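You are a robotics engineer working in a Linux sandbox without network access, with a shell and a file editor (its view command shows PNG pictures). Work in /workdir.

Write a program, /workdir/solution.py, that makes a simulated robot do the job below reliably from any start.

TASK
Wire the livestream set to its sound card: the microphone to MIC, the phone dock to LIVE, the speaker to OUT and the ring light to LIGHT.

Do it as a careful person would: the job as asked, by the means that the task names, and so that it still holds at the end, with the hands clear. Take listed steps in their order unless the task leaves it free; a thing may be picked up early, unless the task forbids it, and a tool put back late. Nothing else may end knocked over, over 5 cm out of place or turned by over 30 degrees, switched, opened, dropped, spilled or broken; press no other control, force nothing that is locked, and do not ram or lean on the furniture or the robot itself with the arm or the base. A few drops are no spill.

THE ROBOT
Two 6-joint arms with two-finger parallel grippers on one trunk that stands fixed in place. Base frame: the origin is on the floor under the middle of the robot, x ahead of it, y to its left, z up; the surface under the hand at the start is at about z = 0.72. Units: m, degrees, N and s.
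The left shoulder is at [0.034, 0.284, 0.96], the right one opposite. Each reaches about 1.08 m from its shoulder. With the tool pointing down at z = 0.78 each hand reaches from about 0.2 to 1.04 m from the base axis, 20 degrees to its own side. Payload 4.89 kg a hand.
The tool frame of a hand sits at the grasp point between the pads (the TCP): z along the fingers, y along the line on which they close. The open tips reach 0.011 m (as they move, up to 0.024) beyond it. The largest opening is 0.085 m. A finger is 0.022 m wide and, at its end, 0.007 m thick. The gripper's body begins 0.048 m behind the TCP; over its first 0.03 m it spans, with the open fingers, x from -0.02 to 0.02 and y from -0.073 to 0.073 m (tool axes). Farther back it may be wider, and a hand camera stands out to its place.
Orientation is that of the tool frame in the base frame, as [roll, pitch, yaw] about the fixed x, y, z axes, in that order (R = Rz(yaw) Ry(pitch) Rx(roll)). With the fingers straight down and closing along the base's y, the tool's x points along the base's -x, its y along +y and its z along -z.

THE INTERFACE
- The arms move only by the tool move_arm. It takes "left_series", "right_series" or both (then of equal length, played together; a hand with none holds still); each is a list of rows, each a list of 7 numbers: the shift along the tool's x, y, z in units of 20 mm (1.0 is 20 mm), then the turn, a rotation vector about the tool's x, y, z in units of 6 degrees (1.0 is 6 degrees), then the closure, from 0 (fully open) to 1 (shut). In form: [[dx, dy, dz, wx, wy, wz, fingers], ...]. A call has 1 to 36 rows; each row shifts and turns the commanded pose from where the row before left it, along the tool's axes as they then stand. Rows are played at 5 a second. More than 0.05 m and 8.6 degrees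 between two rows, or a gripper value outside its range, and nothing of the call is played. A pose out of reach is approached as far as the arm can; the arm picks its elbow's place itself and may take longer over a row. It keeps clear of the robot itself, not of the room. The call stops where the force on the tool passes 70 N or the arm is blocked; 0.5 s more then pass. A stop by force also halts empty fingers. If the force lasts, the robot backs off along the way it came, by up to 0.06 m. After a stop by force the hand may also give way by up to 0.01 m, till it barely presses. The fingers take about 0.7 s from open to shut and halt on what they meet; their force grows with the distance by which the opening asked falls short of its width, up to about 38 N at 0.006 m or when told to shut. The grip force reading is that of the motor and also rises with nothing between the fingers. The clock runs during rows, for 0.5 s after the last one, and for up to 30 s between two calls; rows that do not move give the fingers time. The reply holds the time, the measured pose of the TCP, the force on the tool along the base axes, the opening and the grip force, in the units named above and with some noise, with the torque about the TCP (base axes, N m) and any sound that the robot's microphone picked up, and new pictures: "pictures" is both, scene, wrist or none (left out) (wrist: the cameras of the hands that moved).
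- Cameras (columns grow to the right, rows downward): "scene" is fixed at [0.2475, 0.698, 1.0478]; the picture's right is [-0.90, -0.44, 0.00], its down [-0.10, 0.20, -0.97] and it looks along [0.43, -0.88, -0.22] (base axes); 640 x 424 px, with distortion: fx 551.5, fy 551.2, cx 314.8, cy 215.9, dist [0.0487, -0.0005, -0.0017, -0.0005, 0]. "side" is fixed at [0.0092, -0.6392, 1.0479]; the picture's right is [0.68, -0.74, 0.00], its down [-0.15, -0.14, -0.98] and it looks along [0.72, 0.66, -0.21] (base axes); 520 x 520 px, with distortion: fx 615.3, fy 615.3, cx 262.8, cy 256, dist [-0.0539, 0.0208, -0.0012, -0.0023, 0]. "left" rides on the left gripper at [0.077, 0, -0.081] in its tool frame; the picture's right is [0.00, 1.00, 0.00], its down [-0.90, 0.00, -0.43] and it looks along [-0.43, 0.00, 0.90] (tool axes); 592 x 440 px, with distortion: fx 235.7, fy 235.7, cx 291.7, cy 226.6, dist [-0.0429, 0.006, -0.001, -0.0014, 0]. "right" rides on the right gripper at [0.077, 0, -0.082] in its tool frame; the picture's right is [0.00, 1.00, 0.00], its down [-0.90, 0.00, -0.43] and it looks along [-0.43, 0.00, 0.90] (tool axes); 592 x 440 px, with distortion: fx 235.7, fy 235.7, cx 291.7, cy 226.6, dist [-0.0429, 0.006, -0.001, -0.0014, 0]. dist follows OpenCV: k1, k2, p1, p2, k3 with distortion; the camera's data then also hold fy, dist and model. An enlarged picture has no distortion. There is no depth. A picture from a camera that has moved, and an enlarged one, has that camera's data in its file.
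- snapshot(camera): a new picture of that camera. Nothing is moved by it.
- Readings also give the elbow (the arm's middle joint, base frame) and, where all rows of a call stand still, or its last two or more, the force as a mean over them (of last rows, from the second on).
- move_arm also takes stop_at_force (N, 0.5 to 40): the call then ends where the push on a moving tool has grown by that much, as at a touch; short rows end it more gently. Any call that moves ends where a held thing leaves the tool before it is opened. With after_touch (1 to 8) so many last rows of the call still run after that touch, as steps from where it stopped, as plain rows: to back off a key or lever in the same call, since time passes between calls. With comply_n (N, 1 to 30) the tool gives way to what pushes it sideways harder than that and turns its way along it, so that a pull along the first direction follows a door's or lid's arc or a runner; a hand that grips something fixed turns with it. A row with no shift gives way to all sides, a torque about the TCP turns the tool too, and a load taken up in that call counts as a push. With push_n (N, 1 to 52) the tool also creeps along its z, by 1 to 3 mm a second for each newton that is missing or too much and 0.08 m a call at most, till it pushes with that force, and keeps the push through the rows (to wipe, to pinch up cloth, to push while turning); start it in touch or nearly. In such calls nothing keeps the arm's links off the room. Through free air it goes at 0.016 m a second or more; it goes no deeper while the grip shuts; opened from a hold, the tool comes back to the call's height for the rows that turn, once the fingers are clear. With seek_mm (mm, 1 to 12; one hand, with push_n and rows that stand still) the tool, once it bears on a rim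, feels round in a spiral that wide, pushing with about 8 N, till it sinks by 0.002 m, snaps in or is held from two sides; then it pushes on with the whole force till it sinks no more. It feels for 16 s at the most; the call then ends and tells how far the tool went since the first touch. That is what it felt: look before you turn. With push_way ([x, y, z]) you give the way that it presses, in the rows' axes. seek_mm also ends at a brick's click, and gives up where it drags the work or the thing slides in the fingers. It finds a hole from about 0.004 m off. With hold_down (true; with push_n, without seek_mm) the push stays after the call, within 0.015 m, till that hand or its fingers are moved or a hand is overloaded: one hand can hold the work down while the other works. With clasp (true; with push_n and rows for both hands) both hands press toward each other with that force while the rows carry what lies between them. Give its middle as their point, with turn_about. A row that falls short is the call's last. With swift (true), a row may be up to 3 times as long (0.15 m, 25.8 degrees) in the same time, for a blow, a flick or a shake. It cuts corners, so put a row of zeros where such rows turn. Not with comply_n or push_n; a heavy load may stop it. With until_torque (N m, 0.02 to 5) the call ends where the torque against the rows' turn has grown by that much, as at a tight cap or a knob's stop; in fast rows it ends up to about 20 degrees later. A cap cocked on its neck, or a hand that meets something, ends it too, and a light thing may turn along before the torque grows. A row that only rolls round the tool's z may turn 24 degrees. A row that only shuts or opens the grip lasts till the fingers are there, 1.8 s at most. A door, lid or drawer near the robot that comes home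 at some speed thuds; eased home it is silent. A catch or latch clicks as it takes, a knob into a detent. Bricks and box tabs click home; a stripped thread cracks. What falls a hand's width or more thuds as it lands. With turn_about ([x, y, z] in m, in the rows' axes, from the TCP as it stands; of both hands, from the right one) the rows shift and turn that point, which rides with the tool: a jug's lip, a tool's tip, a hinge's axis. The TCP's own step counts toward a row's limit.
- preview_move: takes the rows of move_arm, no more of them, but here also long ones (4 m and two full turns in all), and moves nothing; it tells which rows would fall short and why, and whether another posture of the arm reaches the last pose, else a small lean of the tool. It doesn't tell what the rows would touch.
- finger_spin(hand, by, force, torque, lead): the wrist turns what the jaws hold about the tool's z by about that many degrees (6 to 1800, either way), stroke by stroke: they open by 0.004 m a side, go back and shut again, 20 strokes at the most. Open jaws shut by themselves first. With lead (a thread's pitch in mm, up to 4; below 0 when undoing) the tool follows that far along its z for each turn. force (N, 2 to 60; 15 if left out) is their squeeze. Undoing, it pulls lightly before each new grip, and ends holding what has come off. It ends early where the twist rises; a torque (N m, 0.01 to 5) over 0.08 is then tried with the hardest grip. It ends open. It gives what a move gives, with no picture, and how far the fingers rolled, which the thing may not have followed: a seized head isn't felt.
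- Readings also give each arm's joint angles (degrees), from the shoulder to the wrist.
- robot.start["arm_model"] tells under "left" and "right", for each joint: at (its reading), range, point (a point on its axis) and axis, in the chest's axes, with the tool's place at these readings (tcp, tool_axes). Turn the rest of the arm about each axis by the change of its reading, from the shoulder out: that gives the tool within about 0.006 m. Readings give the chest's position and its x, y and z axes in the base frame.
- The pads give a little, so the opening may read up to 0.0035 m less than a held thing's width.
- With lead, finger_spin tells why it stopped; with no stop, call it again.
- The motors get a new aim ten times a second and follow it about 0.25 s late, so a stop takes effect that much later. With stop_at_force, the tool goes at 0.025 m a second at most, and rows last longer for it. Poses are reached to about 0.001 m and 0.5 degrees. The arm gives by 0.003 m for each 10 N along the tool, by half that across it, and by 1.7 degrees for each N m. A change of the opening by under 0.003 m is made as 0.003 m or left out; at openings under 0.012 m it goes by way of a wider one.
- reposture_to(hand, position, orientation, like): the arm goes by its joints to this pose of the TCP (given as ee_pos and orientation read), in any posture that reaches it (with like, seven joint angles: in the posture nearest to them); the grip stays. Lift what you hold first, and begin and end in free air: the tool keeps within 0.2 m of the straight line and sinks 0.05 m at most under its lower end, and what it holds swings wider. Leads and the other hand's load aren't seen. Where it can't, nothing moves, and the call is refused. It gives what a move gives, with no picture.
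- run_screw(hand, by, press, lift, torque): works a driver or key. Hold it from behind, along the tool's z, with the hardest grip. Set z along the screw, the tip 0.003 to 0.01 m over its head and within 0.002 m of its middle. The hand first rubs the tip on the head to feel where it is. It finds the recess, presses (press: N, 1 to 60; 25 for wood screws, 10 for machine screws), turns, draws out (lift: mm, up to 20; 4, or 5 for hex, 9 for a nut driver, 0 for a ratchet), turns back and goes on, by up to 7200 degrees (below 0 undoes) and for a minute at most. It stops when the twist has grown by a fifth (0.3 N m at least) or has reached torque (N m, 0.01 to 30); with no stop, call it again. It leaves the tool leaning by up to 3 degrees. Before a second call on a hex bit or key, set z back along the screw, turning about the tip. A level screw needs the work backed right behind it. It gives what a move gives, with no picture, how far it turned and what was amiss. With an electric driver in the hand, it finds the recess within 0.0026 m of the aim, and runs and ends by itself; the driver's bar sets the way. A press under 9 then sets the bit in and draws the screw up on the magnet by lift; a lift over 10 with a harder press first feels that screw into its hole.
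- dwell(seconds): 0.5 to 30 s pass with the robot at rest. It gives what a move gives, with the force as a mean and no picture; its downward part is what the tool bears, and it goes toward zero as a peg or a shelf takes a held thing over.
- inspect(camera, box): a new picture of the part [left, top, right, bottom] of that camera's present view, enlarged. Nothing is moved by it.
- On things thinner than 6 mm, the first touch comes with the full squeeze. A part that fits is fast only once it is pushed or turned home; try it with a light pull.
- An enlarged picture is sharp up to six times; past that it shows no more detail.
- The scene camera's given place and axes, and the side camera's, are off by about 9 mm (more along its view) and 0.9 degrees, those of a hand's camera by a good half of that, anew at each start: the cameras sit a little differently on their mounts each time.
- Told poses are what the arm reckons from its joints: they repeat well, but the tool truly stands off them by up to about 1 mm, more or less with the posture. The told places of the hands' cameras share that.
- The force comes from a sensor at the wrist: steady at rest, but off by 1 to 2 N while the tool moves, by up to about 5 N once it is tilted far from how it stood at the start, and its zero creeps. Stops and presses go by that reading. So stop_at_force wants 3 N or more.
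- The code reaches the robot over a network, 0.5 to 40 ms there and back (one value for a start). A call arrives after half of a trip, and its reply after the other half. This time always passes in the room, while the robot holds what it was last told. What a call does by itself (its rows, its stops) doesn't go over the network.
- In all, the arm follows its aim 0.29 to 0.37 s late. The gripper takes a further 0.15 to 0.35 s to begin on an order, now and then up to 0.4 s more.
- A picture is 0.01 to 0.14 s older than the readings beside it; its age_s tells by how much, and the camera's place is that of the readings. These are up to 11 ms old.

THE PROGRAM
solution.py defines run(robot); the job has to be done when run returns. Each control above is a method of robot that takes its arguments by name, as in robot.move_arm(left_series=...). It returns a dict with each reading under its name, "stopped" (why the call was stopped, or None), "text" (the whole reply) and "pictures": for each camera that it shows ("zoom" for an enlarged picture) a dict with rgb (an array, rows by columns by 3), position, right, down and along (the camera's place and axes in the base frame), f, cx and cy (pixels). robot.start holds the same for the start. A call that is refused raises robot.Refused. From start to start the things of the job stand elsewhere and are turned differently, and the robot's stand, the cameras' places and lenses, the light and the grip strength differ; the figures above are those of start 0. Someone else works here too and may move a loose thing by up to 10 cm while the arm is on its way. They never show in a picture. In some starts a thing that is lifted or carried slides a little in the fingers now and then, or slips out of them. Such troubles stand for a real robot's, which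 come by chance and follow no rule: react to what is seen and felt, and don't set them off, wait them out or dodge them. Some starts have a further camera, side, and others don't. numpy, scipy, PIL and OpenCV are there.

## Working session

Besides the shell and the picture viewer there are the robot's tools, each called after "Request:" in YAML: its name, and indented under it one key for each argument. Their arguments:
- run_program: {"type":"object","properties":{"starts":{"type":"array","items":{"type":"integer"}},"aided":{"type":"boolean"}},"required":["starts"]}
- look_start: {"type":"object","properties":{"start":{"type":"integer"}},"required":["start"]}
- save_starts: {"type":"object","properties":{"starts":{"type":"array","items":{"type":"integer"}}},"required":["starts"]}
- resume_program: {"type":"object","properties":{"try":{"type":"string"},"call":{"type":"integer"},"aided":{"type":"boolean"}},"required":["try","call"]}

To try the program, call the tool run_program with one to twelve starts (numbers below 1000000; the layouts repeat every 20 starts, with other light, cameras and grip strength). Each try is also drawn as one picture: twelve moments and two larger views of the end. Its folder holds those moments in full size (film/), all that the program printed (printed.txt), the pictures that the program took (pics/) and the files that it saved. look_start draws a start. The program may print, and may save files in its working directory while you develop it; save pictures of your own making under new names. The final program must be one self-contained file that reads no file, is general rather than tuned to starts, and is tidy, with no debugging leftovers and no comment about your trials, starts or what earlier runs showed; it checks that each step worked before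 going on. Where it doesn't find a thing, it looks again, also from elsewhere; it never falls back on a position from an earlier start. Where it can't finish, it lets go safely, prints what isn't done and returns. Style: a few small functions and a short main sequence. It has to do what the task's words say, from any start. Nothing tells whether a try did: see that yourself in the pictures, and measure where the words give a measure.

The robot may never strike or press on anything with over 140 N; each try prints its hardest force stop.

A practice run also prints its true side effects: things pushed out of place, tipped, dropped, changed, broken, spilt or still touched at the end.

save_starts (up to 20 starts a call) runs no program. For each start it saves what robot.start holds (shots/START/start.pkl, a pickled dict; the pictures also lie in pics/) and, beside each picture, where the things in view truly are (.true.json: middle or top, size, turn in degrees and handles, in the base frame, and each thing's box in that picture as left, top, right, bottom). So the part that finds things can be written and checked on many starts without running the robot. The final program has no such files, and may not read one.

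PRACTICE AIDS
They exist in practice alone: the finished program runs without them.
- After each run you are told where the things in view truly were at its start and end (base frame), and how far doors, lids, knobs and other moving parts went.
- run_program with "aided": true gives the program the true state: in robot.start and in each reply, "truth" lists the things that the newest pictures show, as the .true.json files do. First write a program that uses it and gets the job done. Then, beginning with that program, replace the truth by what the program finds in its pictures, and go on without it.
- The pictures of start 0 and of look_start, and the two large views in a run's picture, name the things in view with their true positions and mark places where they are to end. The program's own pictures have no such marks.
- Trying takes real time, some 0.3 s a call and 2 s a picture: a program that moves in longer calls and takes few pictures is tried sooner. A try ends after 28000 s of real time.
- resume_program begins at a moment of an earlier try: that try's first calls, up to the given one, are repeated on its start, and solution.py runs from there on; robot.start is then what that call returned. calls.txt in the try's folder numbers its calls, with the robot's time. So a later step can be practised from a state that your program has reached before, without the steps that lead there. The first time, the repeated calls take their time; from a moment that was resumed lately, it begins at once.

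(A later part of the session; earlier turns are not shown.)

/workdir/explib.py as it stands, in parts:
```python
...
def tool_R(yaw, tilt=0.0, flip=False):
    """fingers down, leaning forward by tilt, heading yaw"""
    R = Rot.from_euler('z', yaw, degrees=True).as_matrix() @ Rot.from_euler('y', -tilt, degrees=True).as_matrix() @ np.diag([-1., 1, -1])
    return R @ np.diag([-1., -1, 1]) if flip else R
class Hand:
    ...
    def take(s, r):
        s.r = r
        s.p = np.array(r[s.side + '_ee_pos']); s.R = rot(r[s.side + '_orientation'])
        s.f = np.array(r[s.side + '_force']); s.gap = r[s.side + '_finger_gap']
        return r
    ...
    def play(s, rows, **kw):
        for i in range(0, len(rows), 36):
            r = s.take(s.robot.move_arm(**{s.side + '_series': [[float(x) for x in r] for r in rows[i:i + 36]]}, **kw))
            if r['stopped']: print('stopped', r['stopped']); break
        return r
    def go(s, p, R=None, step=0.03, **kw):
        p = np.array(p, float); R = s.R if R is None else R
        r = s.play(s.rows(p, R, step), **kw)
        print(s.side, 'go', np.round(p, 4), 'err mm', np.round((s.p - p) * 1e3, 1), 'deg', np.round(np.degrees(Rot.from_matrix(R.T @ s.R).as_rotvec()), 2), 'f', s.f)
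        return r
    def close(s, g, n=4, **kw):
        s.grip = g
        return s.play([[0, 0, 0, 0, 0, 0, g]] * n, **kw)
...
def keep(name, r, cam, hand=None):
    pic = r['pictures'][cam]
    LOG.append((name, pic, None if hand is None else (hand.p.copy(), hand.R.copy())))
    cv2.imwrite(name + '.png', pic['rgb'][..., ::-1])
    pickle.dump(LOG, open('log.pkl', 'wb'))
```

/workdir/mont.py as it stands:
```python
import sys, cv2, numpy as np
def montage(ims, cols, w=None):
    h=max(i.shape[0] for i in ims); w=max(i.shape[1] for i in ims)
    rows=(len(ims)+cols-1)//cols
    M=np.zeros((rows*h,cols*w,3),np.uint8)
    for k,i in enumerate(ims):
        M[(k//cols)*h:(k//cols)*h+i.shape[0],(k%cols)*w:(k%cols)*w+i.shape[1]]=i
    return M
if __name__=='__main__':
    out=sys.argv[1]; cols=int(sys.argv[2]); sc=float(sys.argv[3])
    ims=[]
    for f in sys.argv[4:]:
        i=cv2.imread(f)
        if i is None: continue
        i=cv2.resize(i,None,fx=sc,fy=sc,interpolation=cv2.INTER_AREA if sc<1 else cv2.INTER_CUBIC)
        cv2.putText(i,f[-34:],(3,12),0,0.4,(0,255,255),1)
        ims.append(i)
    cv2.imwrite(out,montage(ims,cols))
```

View /workdir/v/a.png

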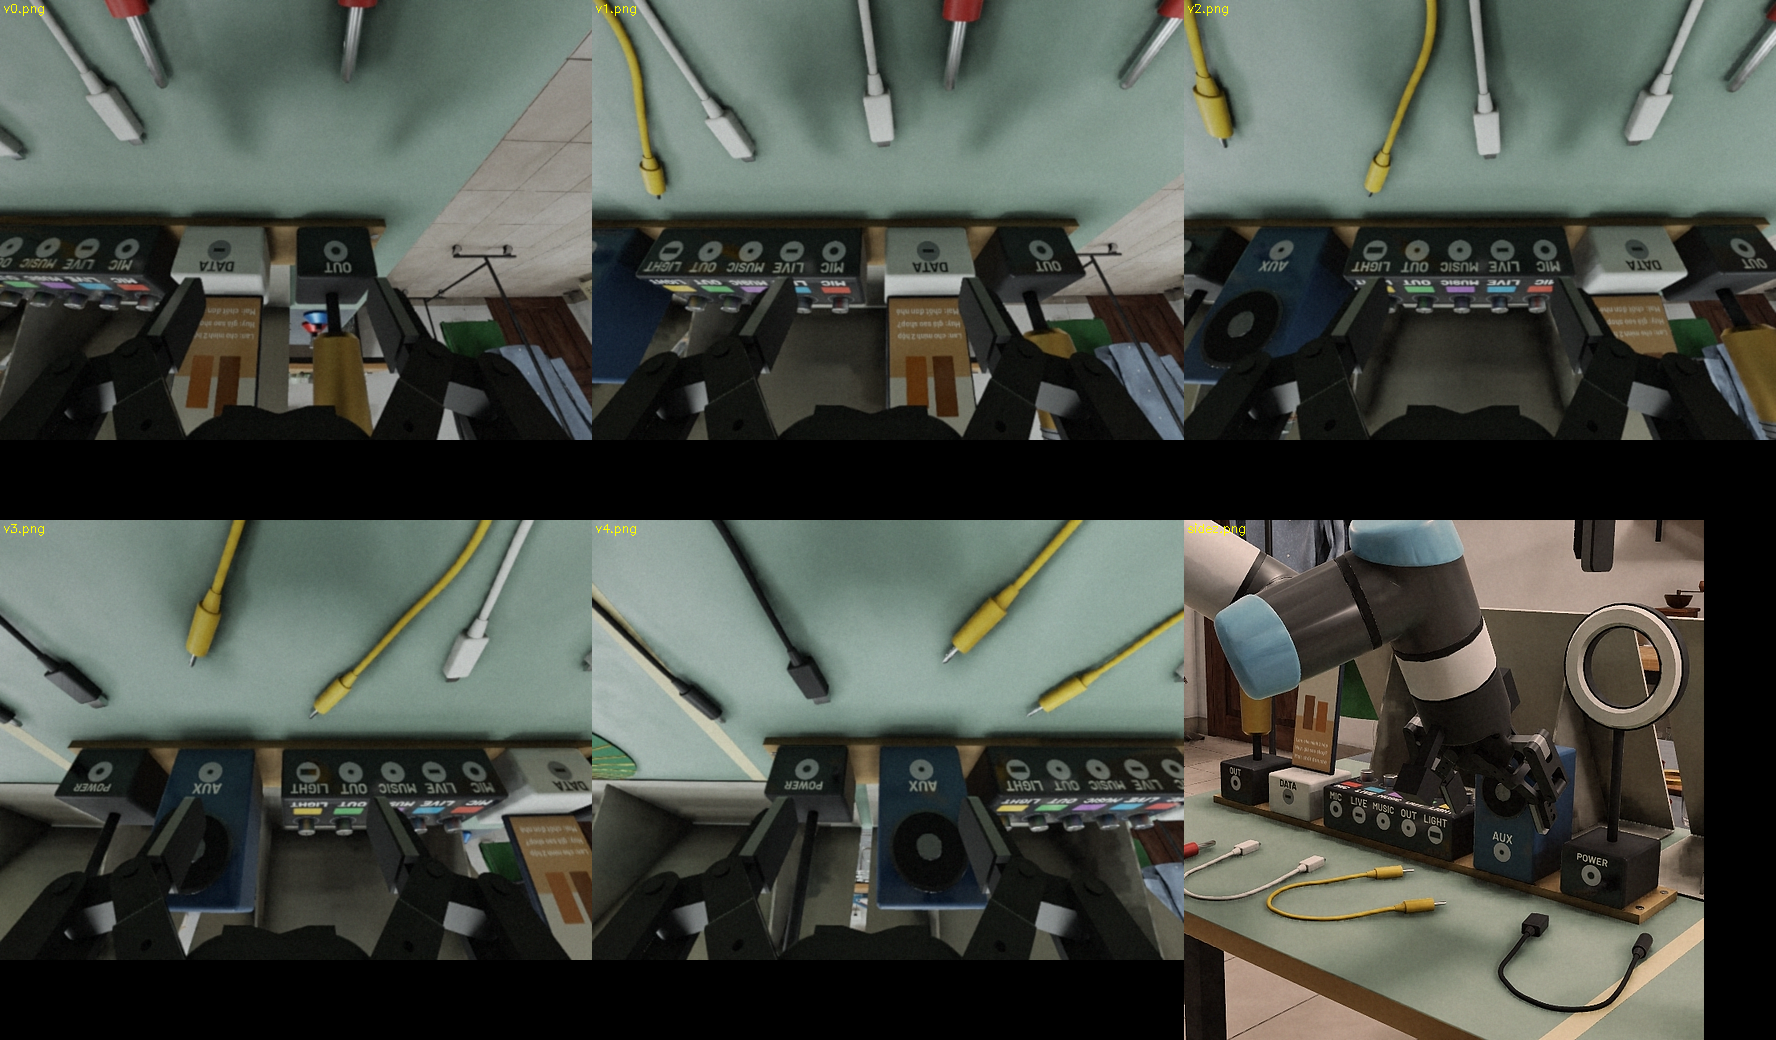

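View /workdir/v/b.png

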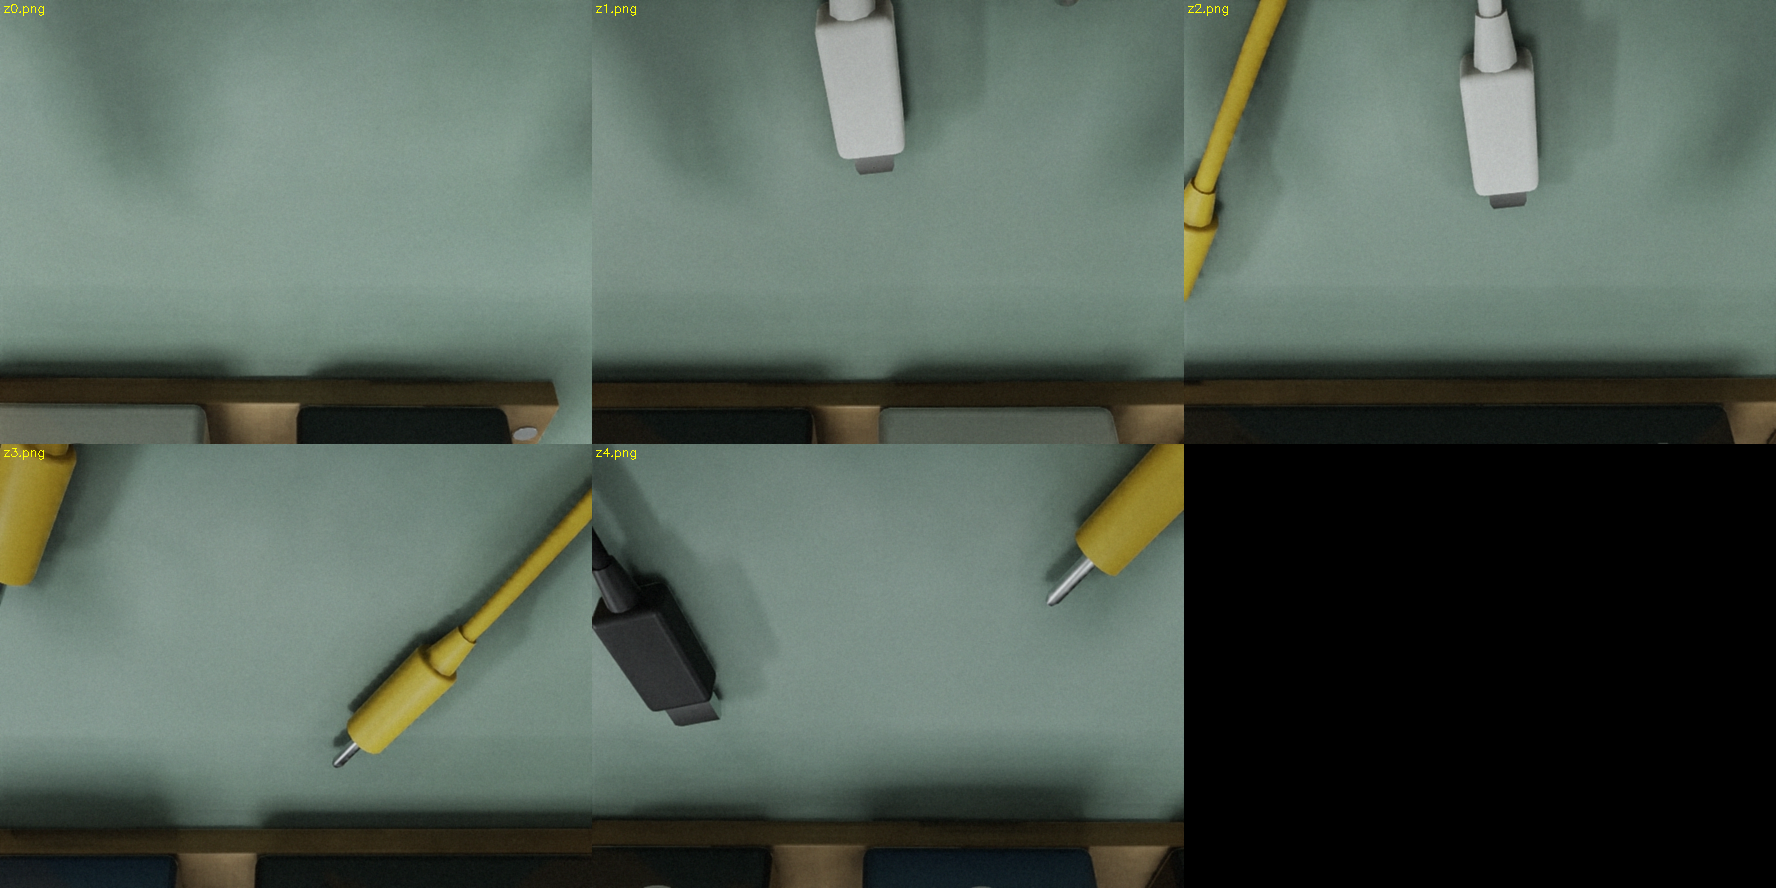

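```bash
cd /workdir; cat > geo.py <<'EOF'
import numpy as np, cv2, pickle
def K(p): return np.array([[p['f'],0,p['cx']],[0,p.get('fy',p['f']),p['cy']],[0,0,1]])
def axes(p): return np.array([p['right'],p['down'],p['along']]).T
def ray(p,uv):
    n=cv2.undistortPoints(np.array(uv,float).reshape(-1,1,2),K(p),np.array(p.get('dist',np.zeros(5)))).reshape(-1,2)
    d=np.c_[n,np.ones(len(n))]@axes(p).T
    return d/np.linalg.norm(d,axis=1,keepdims=True)
def proj(p,X):
    c=(np.array(X,float).reshape(-1,3)-p['position'])@axes(p)
    return cv2.projectPoints(c,np.zeros(3),np.zeros(3),K(p),np.array(p.get('dist',np.zeros(5))))[0].reshape(-1,2)
def tri(obs):
    A=np.zeros((3,3));b=np.zeros(3)
    for p,uv in obs:
        d=ray(p,uv)[0];M=np.eye(3)-np.outer(d,d);A+=M;b+=M@p['position']
    return np.linalg.solve(A,b)
def onz(p,uv,z):
    d=ray(p,uv); return p['position']+d*((z-p['position'][2])/d[:,2:3])
EOF
python3 -c "
from geo import *
L={n:p for n,p,_ in pickle.load(open('runs/003_start0/log.pkl','rb'))}
o={'mic':[(0,336,249),(1,1040-592,248),(2,1742-1184,247)],'dock':[(0,220,249),(1,927-592,248),(2,1635-1184,248),(3,560,770-520)],
'MIC':[(0,127,248),(1,833-592,249),(2,1543-1184,249),(3,473,771-520)],'LIVE':[(0,88,247),(1,792-592,249),(2,1502-1184,249),(3,435,771-520)],
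'MUSIC':[(1,751-592,249),(2,1459-1184,249),(3,394,771-520)],'OUT':[(1,711-592,249),(2,1417-1184,249),(3,351,771-520),(4,1060-592,769-520)],'LIGHT':[(1,671-592,249),(2,1375-1184,249),(3,308,771-520),(4,1018-592,769-520)],
'AUX':[(2,1281-1184,249),(3,210,771-520),(4,921-592,769-520)],'POWER':[(3,100,770-520),(4,807-592,769-520)]}
for k,v in o.items(): print(k,tri([(L['v%d'%i],(u,w)) for i,u,w in v]).round(4))
"
```

```text
mic [0.7468 0.2355 0.7553]
dock [0.7471 0.1372 0.7554]
MIC [0.7481 0.0566 0.7554]
LIVE [0.7474 0.0217 0.7556]
MUSIC [ 0.7463 -0.0144  0.756 ]
OUT [ 0.7465 -0.0502  0.756 ]
LIGHT [ 0.7472 -0.0867  0.7557]
AUX [ 0.7478 -0.1702  0.7558]
POWER [ 0.7473 -0.2669  0.7562]
```

```bash
cd /workdir; cat >> explib.py <<'EOF'
def project(p, X):
    c = (np.array(X, float).reshape(-1, 3) - p['position']) @ np.array([p['right'], p['down'], p['along']]).T
    K = np.array([[p['f'], 0, p['cx']], [0, p.get('fy', p['f']), p['cy']], [0, 0, 1]])
    return cv2.projectPoints(c, np.zeros(3), np.zeros(3), K, np.array(p.get('dist', np.zeros(5))))[0].reshape(-1, 2)
def zoom_at(robot, hand, X, w=99, name=None):
    R = hand.R
    cam = dict(position=hand.p + R @ [0.077, 0, -0.081], right=R @ [0, 1, 0], down=R @ [-0.902, 0, -0.431], along=R @ [-0.431, 0, 0.902], f=235.7, cx=291.7, cy=226.6, dist=[-0.0429, 0.006, -0.001, -0.0014, 0])
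    u, v = project(cam, X)[0]
    h = w * 0.75
    u = np.clip(u, w / 2, 592 - w / 2); v = np.clip(v, h / 2, 440 - h / 2)
    r = robot.inspect(camera=hand.side, box=[int(u - w / 2), int(v - h / 2), int(u + w / 2), int(v + h / 2)])
    if name: keep(name, r, 'zoom', hand)
    return r
EOF
cat explib.py > solution.py; cat >> solution.py <<'EOF'
def run(robot):
    L, Rh = Hand(robot, 'left'), Hand(robot, 'right')
    Rh.go([0.45, -0.45, 1.05])
    L.go([0.6, 0.2, 0.95], tool_R(0, 30))
    for i, y in enumerate([0.2355, 0.137, 0.0566, 0.0217, -0.0144, -0.0502, -0.0867, -0.170, -0.267]):
        L.go([0.715, y, 0.775], tool_R(0, 35))
        zoom_at(robot, L, [0.747, y, 0.756], name=f's{i}')
    L.go([0.66, -0.267, 0.80])
    for g in [0.3,0.5, 0.7, 0.8, 0.9, 1.0]:
        r = L.close(g, 5, pictures='wrist'); keep(f'g{g}', r, 'left', L); print(g, L.gap, r['left_gripper_force'])
EOF
```

```text
(no output)
```

Request:
run_program:
  starts: [0]

```text
start 0: the program ran to its end; ended at 30 s after 27 calls; force stops 0; side effects: none; picture: runs/004_start0/film.png
truly, at the start (base frame, m): red lead middle [0.495, 0.179, 0.723]; red plug middle [0.592, 0.228, 0.727], turned -88.0 degrees; red plug middle [0.595, 0.137, 0.727], turned -88.0 degrees; white lead middle [0.562, 0.047, 0.723]; white plug middle [0.643, 0.103, 0.725], turned -83.0 degrees; white plug middle [0.654, 0.011, 0.725], turned -83.0 degrees; yellow lead middle [0.588, -0.061, 0.723]; yellow plug middle [0.69, -0.071, 0.726], turned -122.0 degrees; yellow plug middle [0.641, -0.148, 0.726], turned -122.0 degrees; black lead middle [0.601, -0.312, 0.723]; black plug middle [0.676, -0.246, 0.725], turned -76.0 degrees; black plug middle [0.698, -0.335, 0.726], turned -76.0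 degrees; shadow drum middle [0.62, -0.455, 0.759], turned -90.0 degrees; electric candle middle [0.575, -0.54, 0.762], turned -90.0 degrees
truly, at the end (base frame, m): red lead middle [0.495, 0.179, 0.723]; red plug middle [0.592, 0.228, 0.727], turned -88.0 degrees; red plug middle [0.595, 0.137, 0.727], turned -88.0 degrees; white lead middle [0.562, 0.047, 0.723]; white plug middle [0.643, 0.103, 0.725], turned -83.0 degrees; white plug middle [0.654, 0.011, 0.725], turned -83.0 degrees; yellow lead middle [0.588, -0.061, 0.723]; yellow plug middle [0.69, -0.071, 0.726], turned -122.0 degrees; yellow plug middle [0.641, -0.148, 0.726], turned -122.0 degrees; black lead middle [0.601, -0.312, 0.723]; black plug middle [0.676, -0.246, 0.725], turned -76.0 degrees; black plug middle [0.698, -0.335, 0.726], turned -76.0 degrees; shadow drum middle [0.62, -0.455, 0.759], turned -90.0 degrees; electric candle middle [0.575, -0.54, 0.762], turned -90.0 degrees; green lantern roof middle [0.755, -0.555, 0.741], turned -90.0 degrees; sweets tray leaflet middle [0.934, -0.45, 0.853], turned 90.0 degrees
right go [ 0.45 -0.45  1.05] err mm [-1.   0.4 -0.5] deg [-0.1 -0.  -0. ] f [-0.2  0.5 -0.5]
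left go [0.6  0.2  0.95] err mm [-0.4  0.4  0. ] deg [-0.05  0.2   0.26] f [-1.5 -0.8  0. ]
left go [0.715  0.2355 0.775 ] err mm [ 0.9 -0.4  0. ] deg [ 0.04 -0.2  -0.08] f [-1.9 -0.9  0.1]
left go [0.715 0.137 0.775] err mm [ 0.2  0.1 -0.3] deg [-0.12 -0.2  -0.16] f [-1.2 -0.6  0. ]
left go [0.715  0.0566 0.775 ] err mm [-0.2  0.3  0.4] deg [ 0.03  0.3  -0.25] f [-1.  -0.7 -0.5]
left go [0.715  0.0217 0.775 ] err mm [-0.1 -0.1  0.4] deg [-0.02 -0.2  -0.16] f [-1.2 -1.  -0.8]
left go [ 0.715  -0.0144  0.775 ] err mm [0.6 0.2 0. ] deg [-0.16 -0.    0.49] f [-1.1 -0.7 -0.5]
left go [ 0.715  -0.0502  0.775 ] err mm [-0.3 -0.2 -0.1] deg [ 0.13  0.3  -0.25] f [-0.9 -0.9 -1. ]
left go [ 0.715  -0.0867  0.775 ] err mm [-0.5  0.3  0.3] deg [-0.02 -0.2  -0.16] f [-1.4 -0.6  0. ]
left go [ 0.715 -0.17   0.775] err mm [ 0.1 -1.  -0.4] deg [0.03 0.1  0.33] f [-1.3 -0.9 -0.6]
left go [ 0.715 -0.267  0.775] err mm [-0.6  0.6  0.2] deg [ 0.1 -0.  -0. ] f [-1.3 -1.1 -0.4]
left go [ 0.66  -0.267  0.8  ] err mm [0.4 0.3 0.4] deg [ 0.2 -0.1  0. ] f [-0.5 -1.6 -0.9]
0.3 0.0593 0.1
0.5 0.0425 0.1
0.7 0.0252 0.2
0.8 0.0173 0.0
0.9 0.0089 0.0
1.0 0.0 30.2
```

```bash
cd /workdir/runs/004_start0; python3 ../../mont.py ../../v/a.png 3 0.8 s?.png;  python3 ../../mont.py ../../v/b.png 3 0.8 g*.png
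```

```text
(no output)
```

View /workdir/v/a.png

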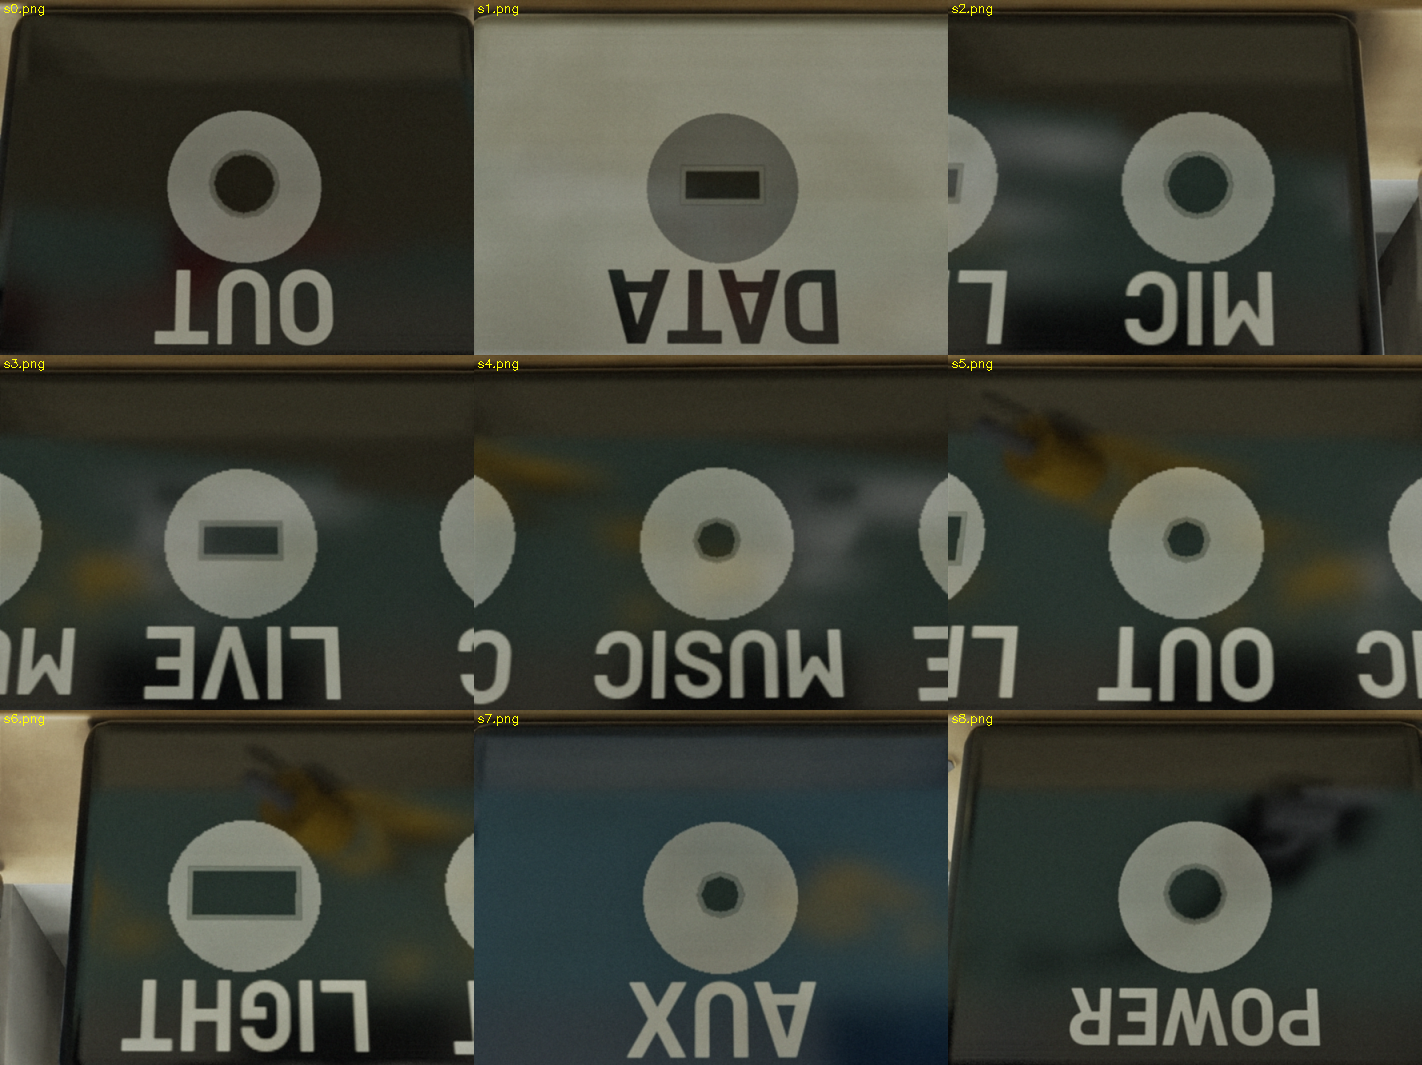

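View /workdir/v/b.png

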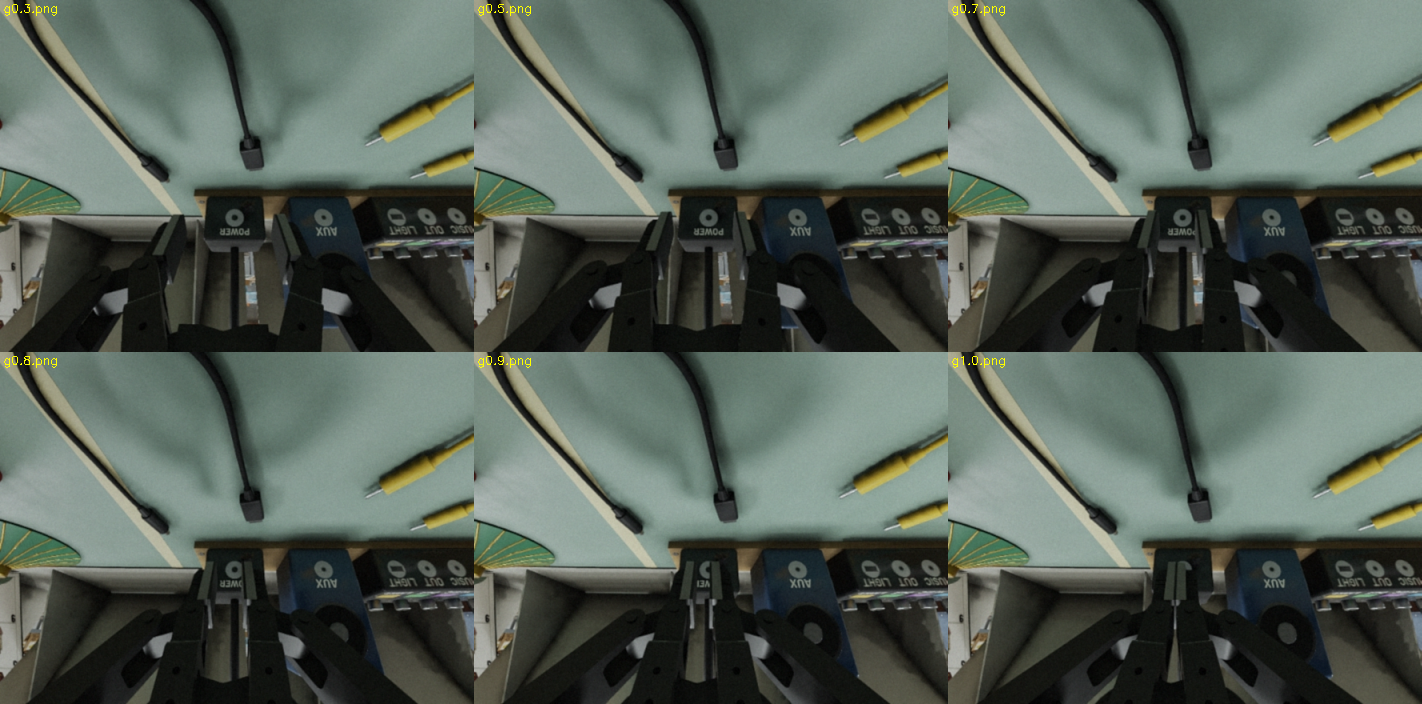

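```bash
cd /workdir; cat explib.py > solution.py; cat >> solution.py <<'EOF'
def run(robot):
    L, Rh = Hand(robot, 'left'), Hand(robot, 'right')
    Rh.go([0.45, -0.45, 1.05])
    L.go([0.6, 0.2, 0.95], tool_R(0, 30))
    k=0
    for y in [0.17, 0.0, -0.2]:
        for yaw, tilt, back, up in [(0, 45, 0.07, 0.07), (-40, 30, 0.08, 0.06), (40, 30, 0.08, 0.06), (0, 5, 0.09, 0.03), (0,30,0.05,0.04)]:
            d = Rot.from_euler('z', yaw, degrees=True).apply([-back, 0, up])
            L.go(np.array([0.747, y, 0.756]) + d+[0,0,0.02], tool_R(yaw, tilt))
            r = L.play([[0]*7]*2, pictures='wrist'); keep(f'c{k:02d}', r, 'left', L); k+=1
    L.go([0.55, 0.0, 0.85], tool_R(0, 0))
    for g in [0, 0.6, 0.8, 1.0]:
        L.close(g,5)
        L.go([0.55, -0.2, 0.77], tool_R(0, 0))
        r=L.go([0.55, -0.2, 0.72], stop_at_force=4, step=0.005); print('touch', g, L.p, L.f, r['text'] if g==0 else '')
        r=robot.dwell(seconds=0.5); L.take(r); print(L.p, L.f)
        L.go([0.55, -0.2, 0.77])
EOF
```

```text
(no output)
```

Request:
run_program:
  starts: [0]

```text
start 0: the program ran to its end; ended at 84 s after 53 calls; force stops 0; side effects: none; picture: runs/005_start0/film.png
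truly, at the start (base frame, m): red lead middle [0.495, 0.179, 0.723]; red plug middle [0.592, 0.228, 0.727], turned -88.0 degrees; red plug middle [0.595, 0.137, 0.727], turned -88.0 degrees; white lead middle [0.562, 0.047, 0.723]; white plug middle [0.643, 0.103, 0.725], turned -83.0 degrees; white plug middle [0.654, 0.011, 0.725], turned -83.0 degrees; yellow lead middle [0.588, -0.061, 0.723]; yellow plug middle [0.69, -0.071, 0.726], turned -122.0 degrees; yellow plug middle [0.641, -0.148, 0.726], turned -122.0 degrees; black lead middle [0.601, -0.312, 0.723]; black plug middle [0.676, -0.246, 0.725], turned -76.0 degrees; black plug middle [0.698, -0.335, 0.726], turned -76.0 degrees; shadow drum middle [0.62, -0.455, 0.759], turned -90.0 degrees; electric candle middle [0.575, -0.54, 0.762], turned -90.0 degrees
truly, at the end (base frame, m): red lead middle [0.495, 0.179, 0.723]; red plug middle [0.592, 0.228, 0.727], turned -88.0 degrees; red plug middle [0.595, 0.137, 0.727], turned -88.0 degrees; white lead middle [0.562, 0.047, 0.723]; white plug middle [0.643, 0.103, 0.725], turned -83.0 degrees; white plug middle [0.654, 0.011, 0.725], turned -83.0 degrees; yellow lead middle [0.588, -0.061, 0.723]; yellow plug middle [0.69, -0.071, 0.726], turned -122.0 degrees; yellow plug middle [0.641, -0.148, 0.726], turned -122.0 degrees; black lead middle [0.601, -0.312, 0.723]; black plug middle [0.676, -0.246, 0.725], turned -76.0 degrees; black plug middle [0.698, -0.335, 0.726], turned -76.0 degrees; shadow drum middle [0.62, -0.455, 0.759], turned -90.0 degrees; electric candle middle [0.575, -0.54, 0.762], turned -90.0 degrees; green lantern roof middle [0.755, -0.555, 0.741], turned -90.0 degrees; six-sided top frame middle [0.605, -0.675, 0.727],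 turned -90.0 degrees
ft_finger_gap: 0.0852
left_gripper_force: 0.1
left_joint angles: [41.9, 56.6, 0.0, 67.7, 124.3, 90.0, 42.1]
left_elbow: [0.319, 0.1779, 1.1941]
right_ee_pos: [0.4495, -0.4497, 1.0494]
right_orientation: [-180.0, 0.1, -180.0]
right_force: [-0.4, 0.8, -0.4]
right_wrist_torque: [-0.1, -0.07, -0.01]
right_finger_gap: 0.0852
right_gripper_force: 0.1
right_joint angles: [-24.5, -16.1, 0.0, 117.4, 101.4, 90.0, -24.5]
right_elbow: [-0.044, -0.365, 1.368]
left joints allow a turn about the tool's z of: [210.0, -130.0]
chest position: [-0.0, -0.0002, 0.9601]
chest axes: [[1.0, 0.0, 0.0], [0.0, 1.0, 0.0], [0.0, 0.0, 1.0]]
stopped in row 11 (left hand): the force on the tool changed by as much as was asked; the commanded pose now lies on the row's line, as far along as the tool got
[ 0.5501 -0.1998  0.7309] [-0.1 -0.3  0.7]
left go [ 0.55 -0.2   0.77] err mm [0.  0.3 0. ] deg [0. 0. 0.] f [-0.2 -0.6 -0.1]
left go [ 0.55 -0.2   0.77] err mm [ 0.   0.3 -0.1] deg [-0.1  0.  -0.2] f [-0.1 -0.7 -0.4]
stopped stopped in row 7 (left hand): the force on the tool changed by as much as was asked; the commanded pose now lies on the row's line, as far along as the tool got
left go [ 0.55 -0.2   0.72] err mm [-0.3  0.1 23.1] deg [ 0.1 -0.   0. ] f [-0.2  0.2  1.5]
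touch 0.6 [ 0.5497 -0.1999  0.7431] [-0.2  0.2  1.5] 
[ 0.5497 -0.1999  0.7431] [-0.1 -0.2  0.8]
left go [ 0.55 -0.2   0.77] err mm [ 0.5 -0.1  0.4] deg [0. 0. 0.] f [ 0.  -0.3 -0.4]
left go [ 0.55 -0.2   0.77] err mm [-0.4 -0.5  0.5] deg [-0.  -0.   0.3] f [-0.1 -0.1  0. ]
stopped stopped in row 8 (left hand): the force on the tool changed by as much as was asked; the commanded pose now lies on the row's line, as far along as the tool got
left go [ 0.55 -0.2   0.72] err mm [-0.3 -0.1 24.5] deg [0. 0. 0.] f [-0.1 -0.1  1.3]
touch 0.8 [ 0.5497 -0.2001  0.7445] [-0.1 -0.1  1.3] 
[ 0.5497 -0.2002  0.7445] [-0.2  0.2  1. ]
left go [ 0.55 -0.2   0.77] err mm [0.2 0.8 0.1] deg [0. 0. 0.] f [ 0.2 -0.4 -0.2]
left go [ 0.55 -0.2   0.77] err mm [-0.5 -1.2 -0.1] deg [-0.   0.  -0.2] f [-0.1 -0.7  0. ]
stopped stopped in row 7 (left hand): the force on the tool changed by as much as was asked; the commanded pose now lies on the row's line, as far along as the tool got
left go [ 0.55 -0.2   0.72] err mm [ 0.3 -0.1 24. ] deg [0. 0. 0.] f [ 0.  -0.2  2.1]
touch 1.0 [ 0.5503 -0.2001  0.744 ] [ 0.  -0.2  2.1] 
[ 0.5503 -0.2001  0.744 ] [ 0.2 -0.2  0.7]
left go [ 0.55 -0.2   0.77] err mm [ 0.3  0.1 -0.1] deg [0. 0. 0.] f [-0.4 -0.3 -0.5]
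```

```bash
cd /workdir; cat > cal0.py <<'EOF'
import numpy as np, cv2, pickle, sys
from scipy.spatial.transform import Rotation as Rot
from scipy.optimize import least_squares
from scipy.ndimage import map_coordinates, gaussian_filter
class View:
    def __init__(s,pic,fix=np.zeros(6)):
        s.pic=pic; s.rgb=pic['rgb'].astype(np.float32)
        A=np.array([pic['right'],pic['down'],pic['along']]).T
        s.A0=Rot.from_matrix(A).as_matrix(); s.p0=np.array(pic['position'])
        s.K=np.array([[pic['f'],0,pic['cx']],[0,pic.get('fy',pic['f']),pic['cy']],[0,0,1]]); s.d=np.array(pic.get('dist',np.zeros(5)))
        s.set(fix)
    def set(s,fix):
        s.A=s.A0@Rot.from_rotvec(fix[3:]).as_matrix(); s.p=s.p0+s.A0@fix[:3]
    def px(s,X):
        c=(X-s.p)@s.A; x=c[...,0]/c[...,2]; y=c[...,1]/c[...,2]
        r2=x*x+y*y; k1,k2,p1,p2,_=s.d; g=1+k1*r2+k2*r2*r2
        return np.stack([s.K[0,0]*(x*g+2*p1*x*y+p2*(r2+2*x*x))+s.K[0,2], s.K[1,1]*(y*g+p1*(r2+2*y*y)+2*p2*x*y)+s.K[1,2]],-1)
    def sample(s,X):
        uv=s.px(X).astype(np.float32)
        return cv2.remap(s.rgb,uv[...,0],uv[...,1],cv2.INTER_CUBIC,borderValue=0)
def disc(v,C,u,w,sign,reach=0.008,R=0.009):
    res=0.00025; n=int((reach+0.013)/res); g=np.arange(-n,n+1)*res
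    im=v.sample(C+g[None,:,None]*u+g[:,None,None]*w).mean(-1)
    m=int(0.013/res); t=np.hypot(*np.meshgrid(g[n-m:n+m+1],g[n-m:n+m+1]))
    T=np.where(t<R,1.,0.).astype(np.float32)*sign; mask=((t>R-0.002)&(t<R+0.002)).astype(np.float32)
    sc=np.nan_to_num(cv2.matchTemplate(im,T,cv2.TM_CCOEFF_NORMED,mask=mask),posinf=0,neginf=0)
    j,i=np.unravel_index(sc.argmax(),sc.shape)
    c=np.array([g[i+m],g[j+m]])
    a=np.linspace(0,2*np.pi,72,endpoint=False); e=np.c_[np.cos(a),np.sin(a)]; r=np.arange(R-0.0016,R+0.0016,0.00005)
    P=c+r[None,:,None]*e[:,None]
    pr=v.sample(C+P[...,:1]*u+P[...,1:]*w).mean(-1)*sign
    gr=-np.gradient(gaussian_filter(pr,(0,3)),axis=1); gr=np.maximum(gr-0.5*gr.max(1,keepdims=True),0)
    rr=(gr*r).sum(1)/(gr.sum(1)+1e-9)
    f=least_squares(lambda x:(np.linalg.norm(c+rr[:,None]*e-x[:2],axis=1)-x[2])*1e3,[*c,R],loss='soft_l1',f_scale=0.1)
    return C+f.x[0]*u+f.x[1]*w, f.x[2], sc.max(), np.median(abs(f.fun))
if __name__=='__main__':
    L=pickle.load(open('runs/005_start0/log.pkl','rb'))+[l for l in pickle.load(open('runs/004_start0/log.pkl','rb')) if l[0][0]=='s']
    V=[View(p) for n,p,_ in L]
    ys=np.array([0.2355, 0.137, 0.0566, 0.0217, -0.0144, -0.0502, -0.0867, -0.170, -0.267]); S=np.c_[np.full(9,0.747),ys,np.full(9,0.756)]
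    fix=np.zeros(6)
    for it in range(3):
        obs=[]
        for k,v in enumerate(V):
            v.set(fix)
            for j,C in enumerate(S):
                uv=v.px(C)
                if ((C-v.p)@v.A)[2]<0.05 or not(20<uv[0]<572 and 20<uv[1]<420) or abs((C-v.p)[0])/np.linalg.norm(C-v.p)<0.4: continue
                X,r,sc,e=disc(v,C,np.array([0,1.,0]),np.array([0,0,1.]),-1 if j==1 else 1)
                if sc>0.75 and e<0.15: obs.append((k,j,v.px(X),r,sc,e))
        def res(x):
            for v in V: v.set(x[:6])
            P=x[6:].reshape(9,3)
            return np.concatenate([(V[k].px(P[j])-uv)/V[k].K[0,0]*np.linalg.norm(P[j]-V[k].p)*1e3 for k,j,uv,*_ in obs])
        f=least_squares(res,np.r_[fix,S.ravel()],loss='soft_l1',f_scale=0.2)
        fix=f.x[:6]; S=f.x[6:].reshape(9,3)
        print(len(obs),'rms',f.fun.std(),fix[:3]*1e3,np.degrees(fix[3:]),'R',np.median([o[3] for o in obs]))
    print(S.round(5)); print(np.diff(S[:,1]))
    for k in range(len(V)): print(L[k][0],[(j,*np.round(f.fun[2*i:2*i+2],2).tolist(),round(float(o[0])*1e3,2)) for i,(kk,j,uv,*o) in enumerate(obs) if kk==k])
EOF
python3 cal0.py
```

```text
52 rms 0.21180273999891758 [ 4.65905708 -2.67292982 -4.7098909 ] [ 0.25969925 -0.31701797  0.15831951] R 0.00977214173573037
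49 rms 0.2006307159499857 [ 4.21959936 -2.9566369  -4.64732102] [ 0.1681216  -0.29778901  0.1560598 ] R 0.009776575267039626
48 rms 0.19761532311153202 [ 4.3573755  -2.89272973 -4.63083985] [ 0.21902396 -0.30454357  0.15467743] R 0.009772440591487689
[[ 7.414000e-01  2.376200e-01  7.558600e-01]
 [ 7.417900e-01  1.402500e-01  7.556700e-01]
 [ 7.416400e-01  6.017000e-02  7.557900e-01]
 [ 7.415500e-01  2.431000e-02  7.559200e-01]
 [ 7.415000e-01 -1.178000e-02  7.558900e-01]
 [ 7.414500e-01 -4.786000e-02  7.560200e-01]
 [-5.002894e+01 -6.213544e+01  1.736791e+01]
 [ 7.416800e-01 -1.667100e-01  7.553300e-01]
 [ 7.410200e-01 -2.637200e-01  7.559200e-01]]
[-9.73623782e-02 -8.00789120e-02 -3.58658088e-02 -3.60867001e-02
 -3.60851792e-02 -6.20875753e+01  6.19687275e+01 -9.70092869e-02]
c00 [(1, -0.08, -0.19, 9.77), (3, -0.23, -0.2, 9.83), (4, -0.32, -0.14, 9.74), (5, -0.5, -0.16, 9.77)]
c01 [(1, -0.06, -0.15, 9.59), (2, 0.16, -0.24, 9.65)]
c02 [(0, 0.28, -0.08, 9.66), (1, 0.15, 0.01, 9.66), (2, -0.05, -0.26, 9.83)]
c03 [(1, 0.08, -0.21, 9.75), (3, 0.37, -0.27, 9.78), (4, 0.35, -0.31, 9.73), (5, 0.12, -0.08, 9.78)]
c04 [(1, -0.03, -0.02, 9.73), (3, -0.07, 0.12, 9.83), (4, 0.0, 0.08, 9.77), (5, 0.0, 0.22, 9.82)]
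c05 [(0, -0.14, 0.02, 9.78), (1, -0.1, 0.08, 9.72), (2, -0.12, 0.08, 9.82), (4, -0.13, 0.16, 9.85), (7, -0.01, -0.1, 9.81)]
c06 [(2, -0.15, -0.17, 9.86), (4, -0.07, -0.06, 9.76), (5, 0.18, 0.03, 9.74)]
c07 [(2, 0.18, 0.27, 9.66), (3, 0.2, 0.23, 9.74), (4, 0.06, 0.09, 9.77), (5, -0.02, 0.13, 9.86)]
c08 [(0, 0.05, 0.02, 9.78), (1, 0.32, 0.38, 9.68), (2, 0.21, 0.24, 9.82), (4, 0.27, 0.26, 9.83)]
c09 [(1, -0.23, 0.09, 9.75), (2, -0.14, 0.03, 9.81), (4, -0.05, 0.06, 9.84)]
c10 [(3, -0.28, -0.16, 9.79), (4, -0.28, -0.18, 9.77), (5, -0.29, -0.16, 9.75), (8, -0.27, -0.31, 9.84)]
c11 [(8, 0.12, 0.07, 9.7)]
c12 [(7, -0.03, 0.14, 9.75), (8, 0.08, 0.16, 9.82)]
c13 [(3, 0.46, 0.0, 9.76), (4, 0.28, -0.07, 9.71), (5, 0.26, 0.05, 9.78)]
c14 [(3, -0.12, 0.49, 9.81), (4, -0.06, 0.39, 9.76)]
s0 []
s1 []
s2 []
s3 []
s4 []
s5 []
s6 []
s7 []
s8 []
```

```bash
cd /workdir; sed -i 's/R=0.009)/R=0.0098)/' cal0.py; python3 cal0.py
```

```text
89 rms 0.2187383264570828 [ 4.3884372  -2.9390023  -4.80097386] [ 0.10034642 -0.26368568  0.1436404 ] R 0.009911283350449706
89 rms 0.21682863830098487 [ 4.40878508 -2.94802126 -4.81088397] [ 0.09044988 -0.26810722  0.14024635] R 0.009921939614749803
89 rms 0.21687110750236338 [ 4.4098675  -2.94933569 -4.81087425] [ 0.09035029 -0.26834068  0.14018491] R 0.009922062604176808
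[[ 0.74208  0.23866  0.756  ]
 [ 0.74182  0.1405   0.75623]
 [ 0.74167  0.06042  0.75621]
 [ 0.74156  0.02452  0.75628]
 [ 0.74155 -0.01144  0.75629]
 [ 0.7415  -0.04751  0.75631]
 [ 0.74141 -0.08345  0.75622]
 [ 0.74128 -0.16641  0.75624]
 [ 0.74091 -0.2635   0.75646]]
[-0.0981594  -0.08007631 -0.03590309 -0.03596388 -0.03607217 -0.03593156
 -0.08296375 -0.09708734]
c00 [(0, 0.08, -0.2, 9.97), (1, -0.04, -0.09, 9.8), (2, -0.16, -0.21, 9.94), (3, -0.22, -0.27, 9.95), (4, -0.23, -0.14, 9.82), (5, -0.38, -0.32, 9.87)]
c01 [(0, -0.11, -0.35, 9.97), (1, -0.07, -0.25, 9.67), (2, 0.07, -0.43, 9.9)]
c02 [(0, 0.18, 0.14, 9.88), (1, 0.12, 0.1, 9.74), (2, -0.09, -0.07, 9.88), (3, -0.08, -0.13, 9.95), (4, -0.3, -0.23, 9.87)]
c03 [(1, 0.11, -0.31, 9.79), (3, 0.22, -0.41, 9.92), (4, 0.39, -0.34, 9.87), (5, 0.31, -0.35, 9.9)]
c04 [(0, 0.12, -0.05, 9.97), (1, 0.08, 0.08, 9.77), (2, 0.05, 0.09, 9.95), (3, -0.07, 0.11, 9.95), (4, 0.06, 0.13, 9.88), (5, -0.03, 0.12, 9.95)]
c05 [(0, -0.34, 0.23, 9.89), (1, -0.08, 0.27, 9.76), (2, -0.05, 0.24, 9.92), (3, -0.02, 0.24, 10.04), (4, -0.01, 0.24, 9.94), (5, -0.16, 0.28, 10.05), (6, -0.15, 0.16, 9.92), (7, -0.42, 0.16, 9.88)]
c06 [(1, -0.22, -0.09, 9.83), (2, -0.04, -0.15, 9.98), (3, 0.08, -0.24, 10.05), (4, 0.04, -0.16, 9.96), (5, 0.18, -0.2, 9.96)]
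c07 [(2, 0.09, 0.36, 9.9), (3, 0.17, 0.22, 9.94), (4, 0.13, 0.29, 9.96), (5, 0.04, 0.16, 10.0), (6, 0.1, 0.09, 9.9), (7, -0.18, -0.09, 9.92)]
c08 [(0, 0.08, 0.13, 9.95), (1, 0.28, 0.24, 9.78), (2, 0.28, 0.14, 9.9), (3, 0.35, 0.19, 10.04), (4, 0.4, 0.27, 9.94), (5, 0.25, 0.29, 10.04), (7, 0.53, 0.14, 9.93)]
c09 [(1, -0.12, 0.26, 9.81), (2, -0.04, 0.16, 9.92), (3, 0.06, 0.17, 9.98), (4, 0.09, 0.1, 9.92), (5, -0.01, 0.16, 10.0), (6, 0.08, 0.04, 9.93), (7, -0.02, 0.06, 9.97)]
c10 [(3, -0.36, -0.05, 9.94), (4, -0.16, -0.02, 9.89), (5, -0.17, -0.05, 9.91), (6, -0.06, -0.18, 9.98), (7, -0.02, -0.14, 9.91), (8, -0.3, -0.18, 9.92)]
c11 [(4, -0.13, 0.04, 9.9), (5, -0.1, 0.05, 10.0), (6, 0.03, -0.11, 9.91), (7, 0.23, -0.1, 9.93), (8, 0.08, -0.19, 9.96)]
c12 [(8, 0.11, 0.33, 9.91)]
c13 [(3, 0.38, -0.13, 9.95), (4, 0.31, -0.18, 9.84), (5, 0.29, -0.1, 9.93), (7, 0.44, -0.11, 9.99), (8, 0.38, -0.06, 9.97)]
c14 [(3, -0.1, 0.6, 9.98), (4, -0.03, 0.51, 9.87), (5, 0.03, 0.48, 9.97), (6, 0.06, 0.32, 9.97), (7, 0.1, 0.24, 9.93), (8, -0.11, 0.27, 9.91)]
s0 [(0, -0.25, -0.35, 9.9)]
s1 [(1, -0.11, -0.28, 9.88)]
s2 [(2, -0.09, -0.47, 9.86)]
s3 [(3, -0.15, -0.27, 9.93)]
s4 [(4, 0.04, -0.13, 9.88)]
s5 [(5, -0.15, -0.12, 9.95)]
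s6 [(6, -0.24, -0.32, 9.87)]
s7 [(7, -0.21, -0.31, 9.87)]
s8 [(8, -0.3, 0.06, 9.88)]
```

```bash
cd /workdir; cat > exp2.py <<'EOF'
SOCK = {k: np.array([0.74155 + 0.0023 * y, -0.01144 + y, 0.7562]) for k, y in dict(mic=.25, dock=.152, MIC=.072, LIVE=.036, OUT=-.036, LIGHT=-.072, AUX=-.155, POWER=-.252).items()}
def plugs(r, col):
    return [t for t in r.get('truth', []) if t['name'] == col + ' plug']
def show(robot, name, col):
    r = robot.snapshot(camera='side'); 
    print(name, [(t['centre'], t['yaw'], t['tilt']) for t in plugs(r, col)])
    r2 = robot.inspect(camera='side', box=[80, 220, 480, 460]); keep(name, r2, 'zoom')
    return r
def do(robot, H, t, sock, pin, name, col, tilt=15, off=(0,0)):
    yaw = t['yaw'] + 90; c = np.array(t['centre']); Ln = t['size'][2]
    a = Rot.from_euler('z', yaw, degrees=True).apply([1, 0, 0]); R = tool_R(yaw, tilt)
    th = np.radians(tilt); fw = 0.011 * np.cos(th) + 0.024 * np.sin(th); low = 0.011 * np.sin(th) + 0.024 * np.cos(th)
    tip = c + a * Ln / 2
    p = tip - a * (pin + 0.003 + fw); p[2] = 0.72 + low + 0.001
    H.grip = 0.65
    H.go(p + [0, 0, 0.08], R); H.go(p + [0, 0, 0.01], R); H.go(p, R, step=0.005)
    r = H.close(1.0, 5); print('gap', H.gap, r[H.side + '_gripper_force'], H.f)
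    tip_t = H.R.T @ (tip - H.p); tip_t[1] = 0
    H.go(p + [0, 0, 0.04], R, step=0.01)
    zoom_at(robot, H, H.p + H.R @ tip_t, 110, name + '_held')
    R = tool_R(-0.13, tilt)
    goal = SOCK[sock] + [0, off[0], off[1]] - R @ tip_t
    H.go(goal - [0.02, 0, 0], R, step=0.015)
    H.go(goal - [0.003, 0, 0], R, step=0.005)
    zoom_at(robot, H, H.p + H.R @ tip_t, 110, name + '_pre')
    for i in range(int((pin + 0.008) / 0.002)):
        r = H.play([[*(H.R.T @ [0.002 / 0.02, 0, 0]), 0, 0, 0, 1.0]])
        print('   depth', round((H.p[0] - goal[0]) * 1e3, 1), np.round((H.p - goal)[1:] * 1e3, 1), H.f, r[H.side + '_wrist_torque'], [l for l in r['text'].split('\n') if 'sound' in l or 'click' in l], H.gap)
        if H.f[0] < -35: break
    zoom_at(robot, H, H.p + H.R @ tip_t, 110, name + '_in')
    H.close(0.73, 4)
    H.go(H.p - H.R[:, 2] * 0.06)
    H.go(H.p + [-0.08, 0, 0.08])
    r = robot.snapshot(camera=H.side); keep(name + '_after', r, H.side, H)
    print('wrist', [(t['centre'], t['yaw'], t['tilt']) for t in plugs(r, col)])
    return show(robot, name + '_side', col)
def run(robot):
    L, Rh = Hand(robot, 'left'), Hand(robot, 'right')
    Rh.go([0.45, -0.45, 1.05])
    t = max(plugs(robot.start, 'red'), key=lambda t: t['centre'][1])
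    r = do(robot, L, t, 'mic', 0.028, 'r1', 'red')
EOF
cat explib.py exp2.py > solution.py
```

```text
(no output)
```

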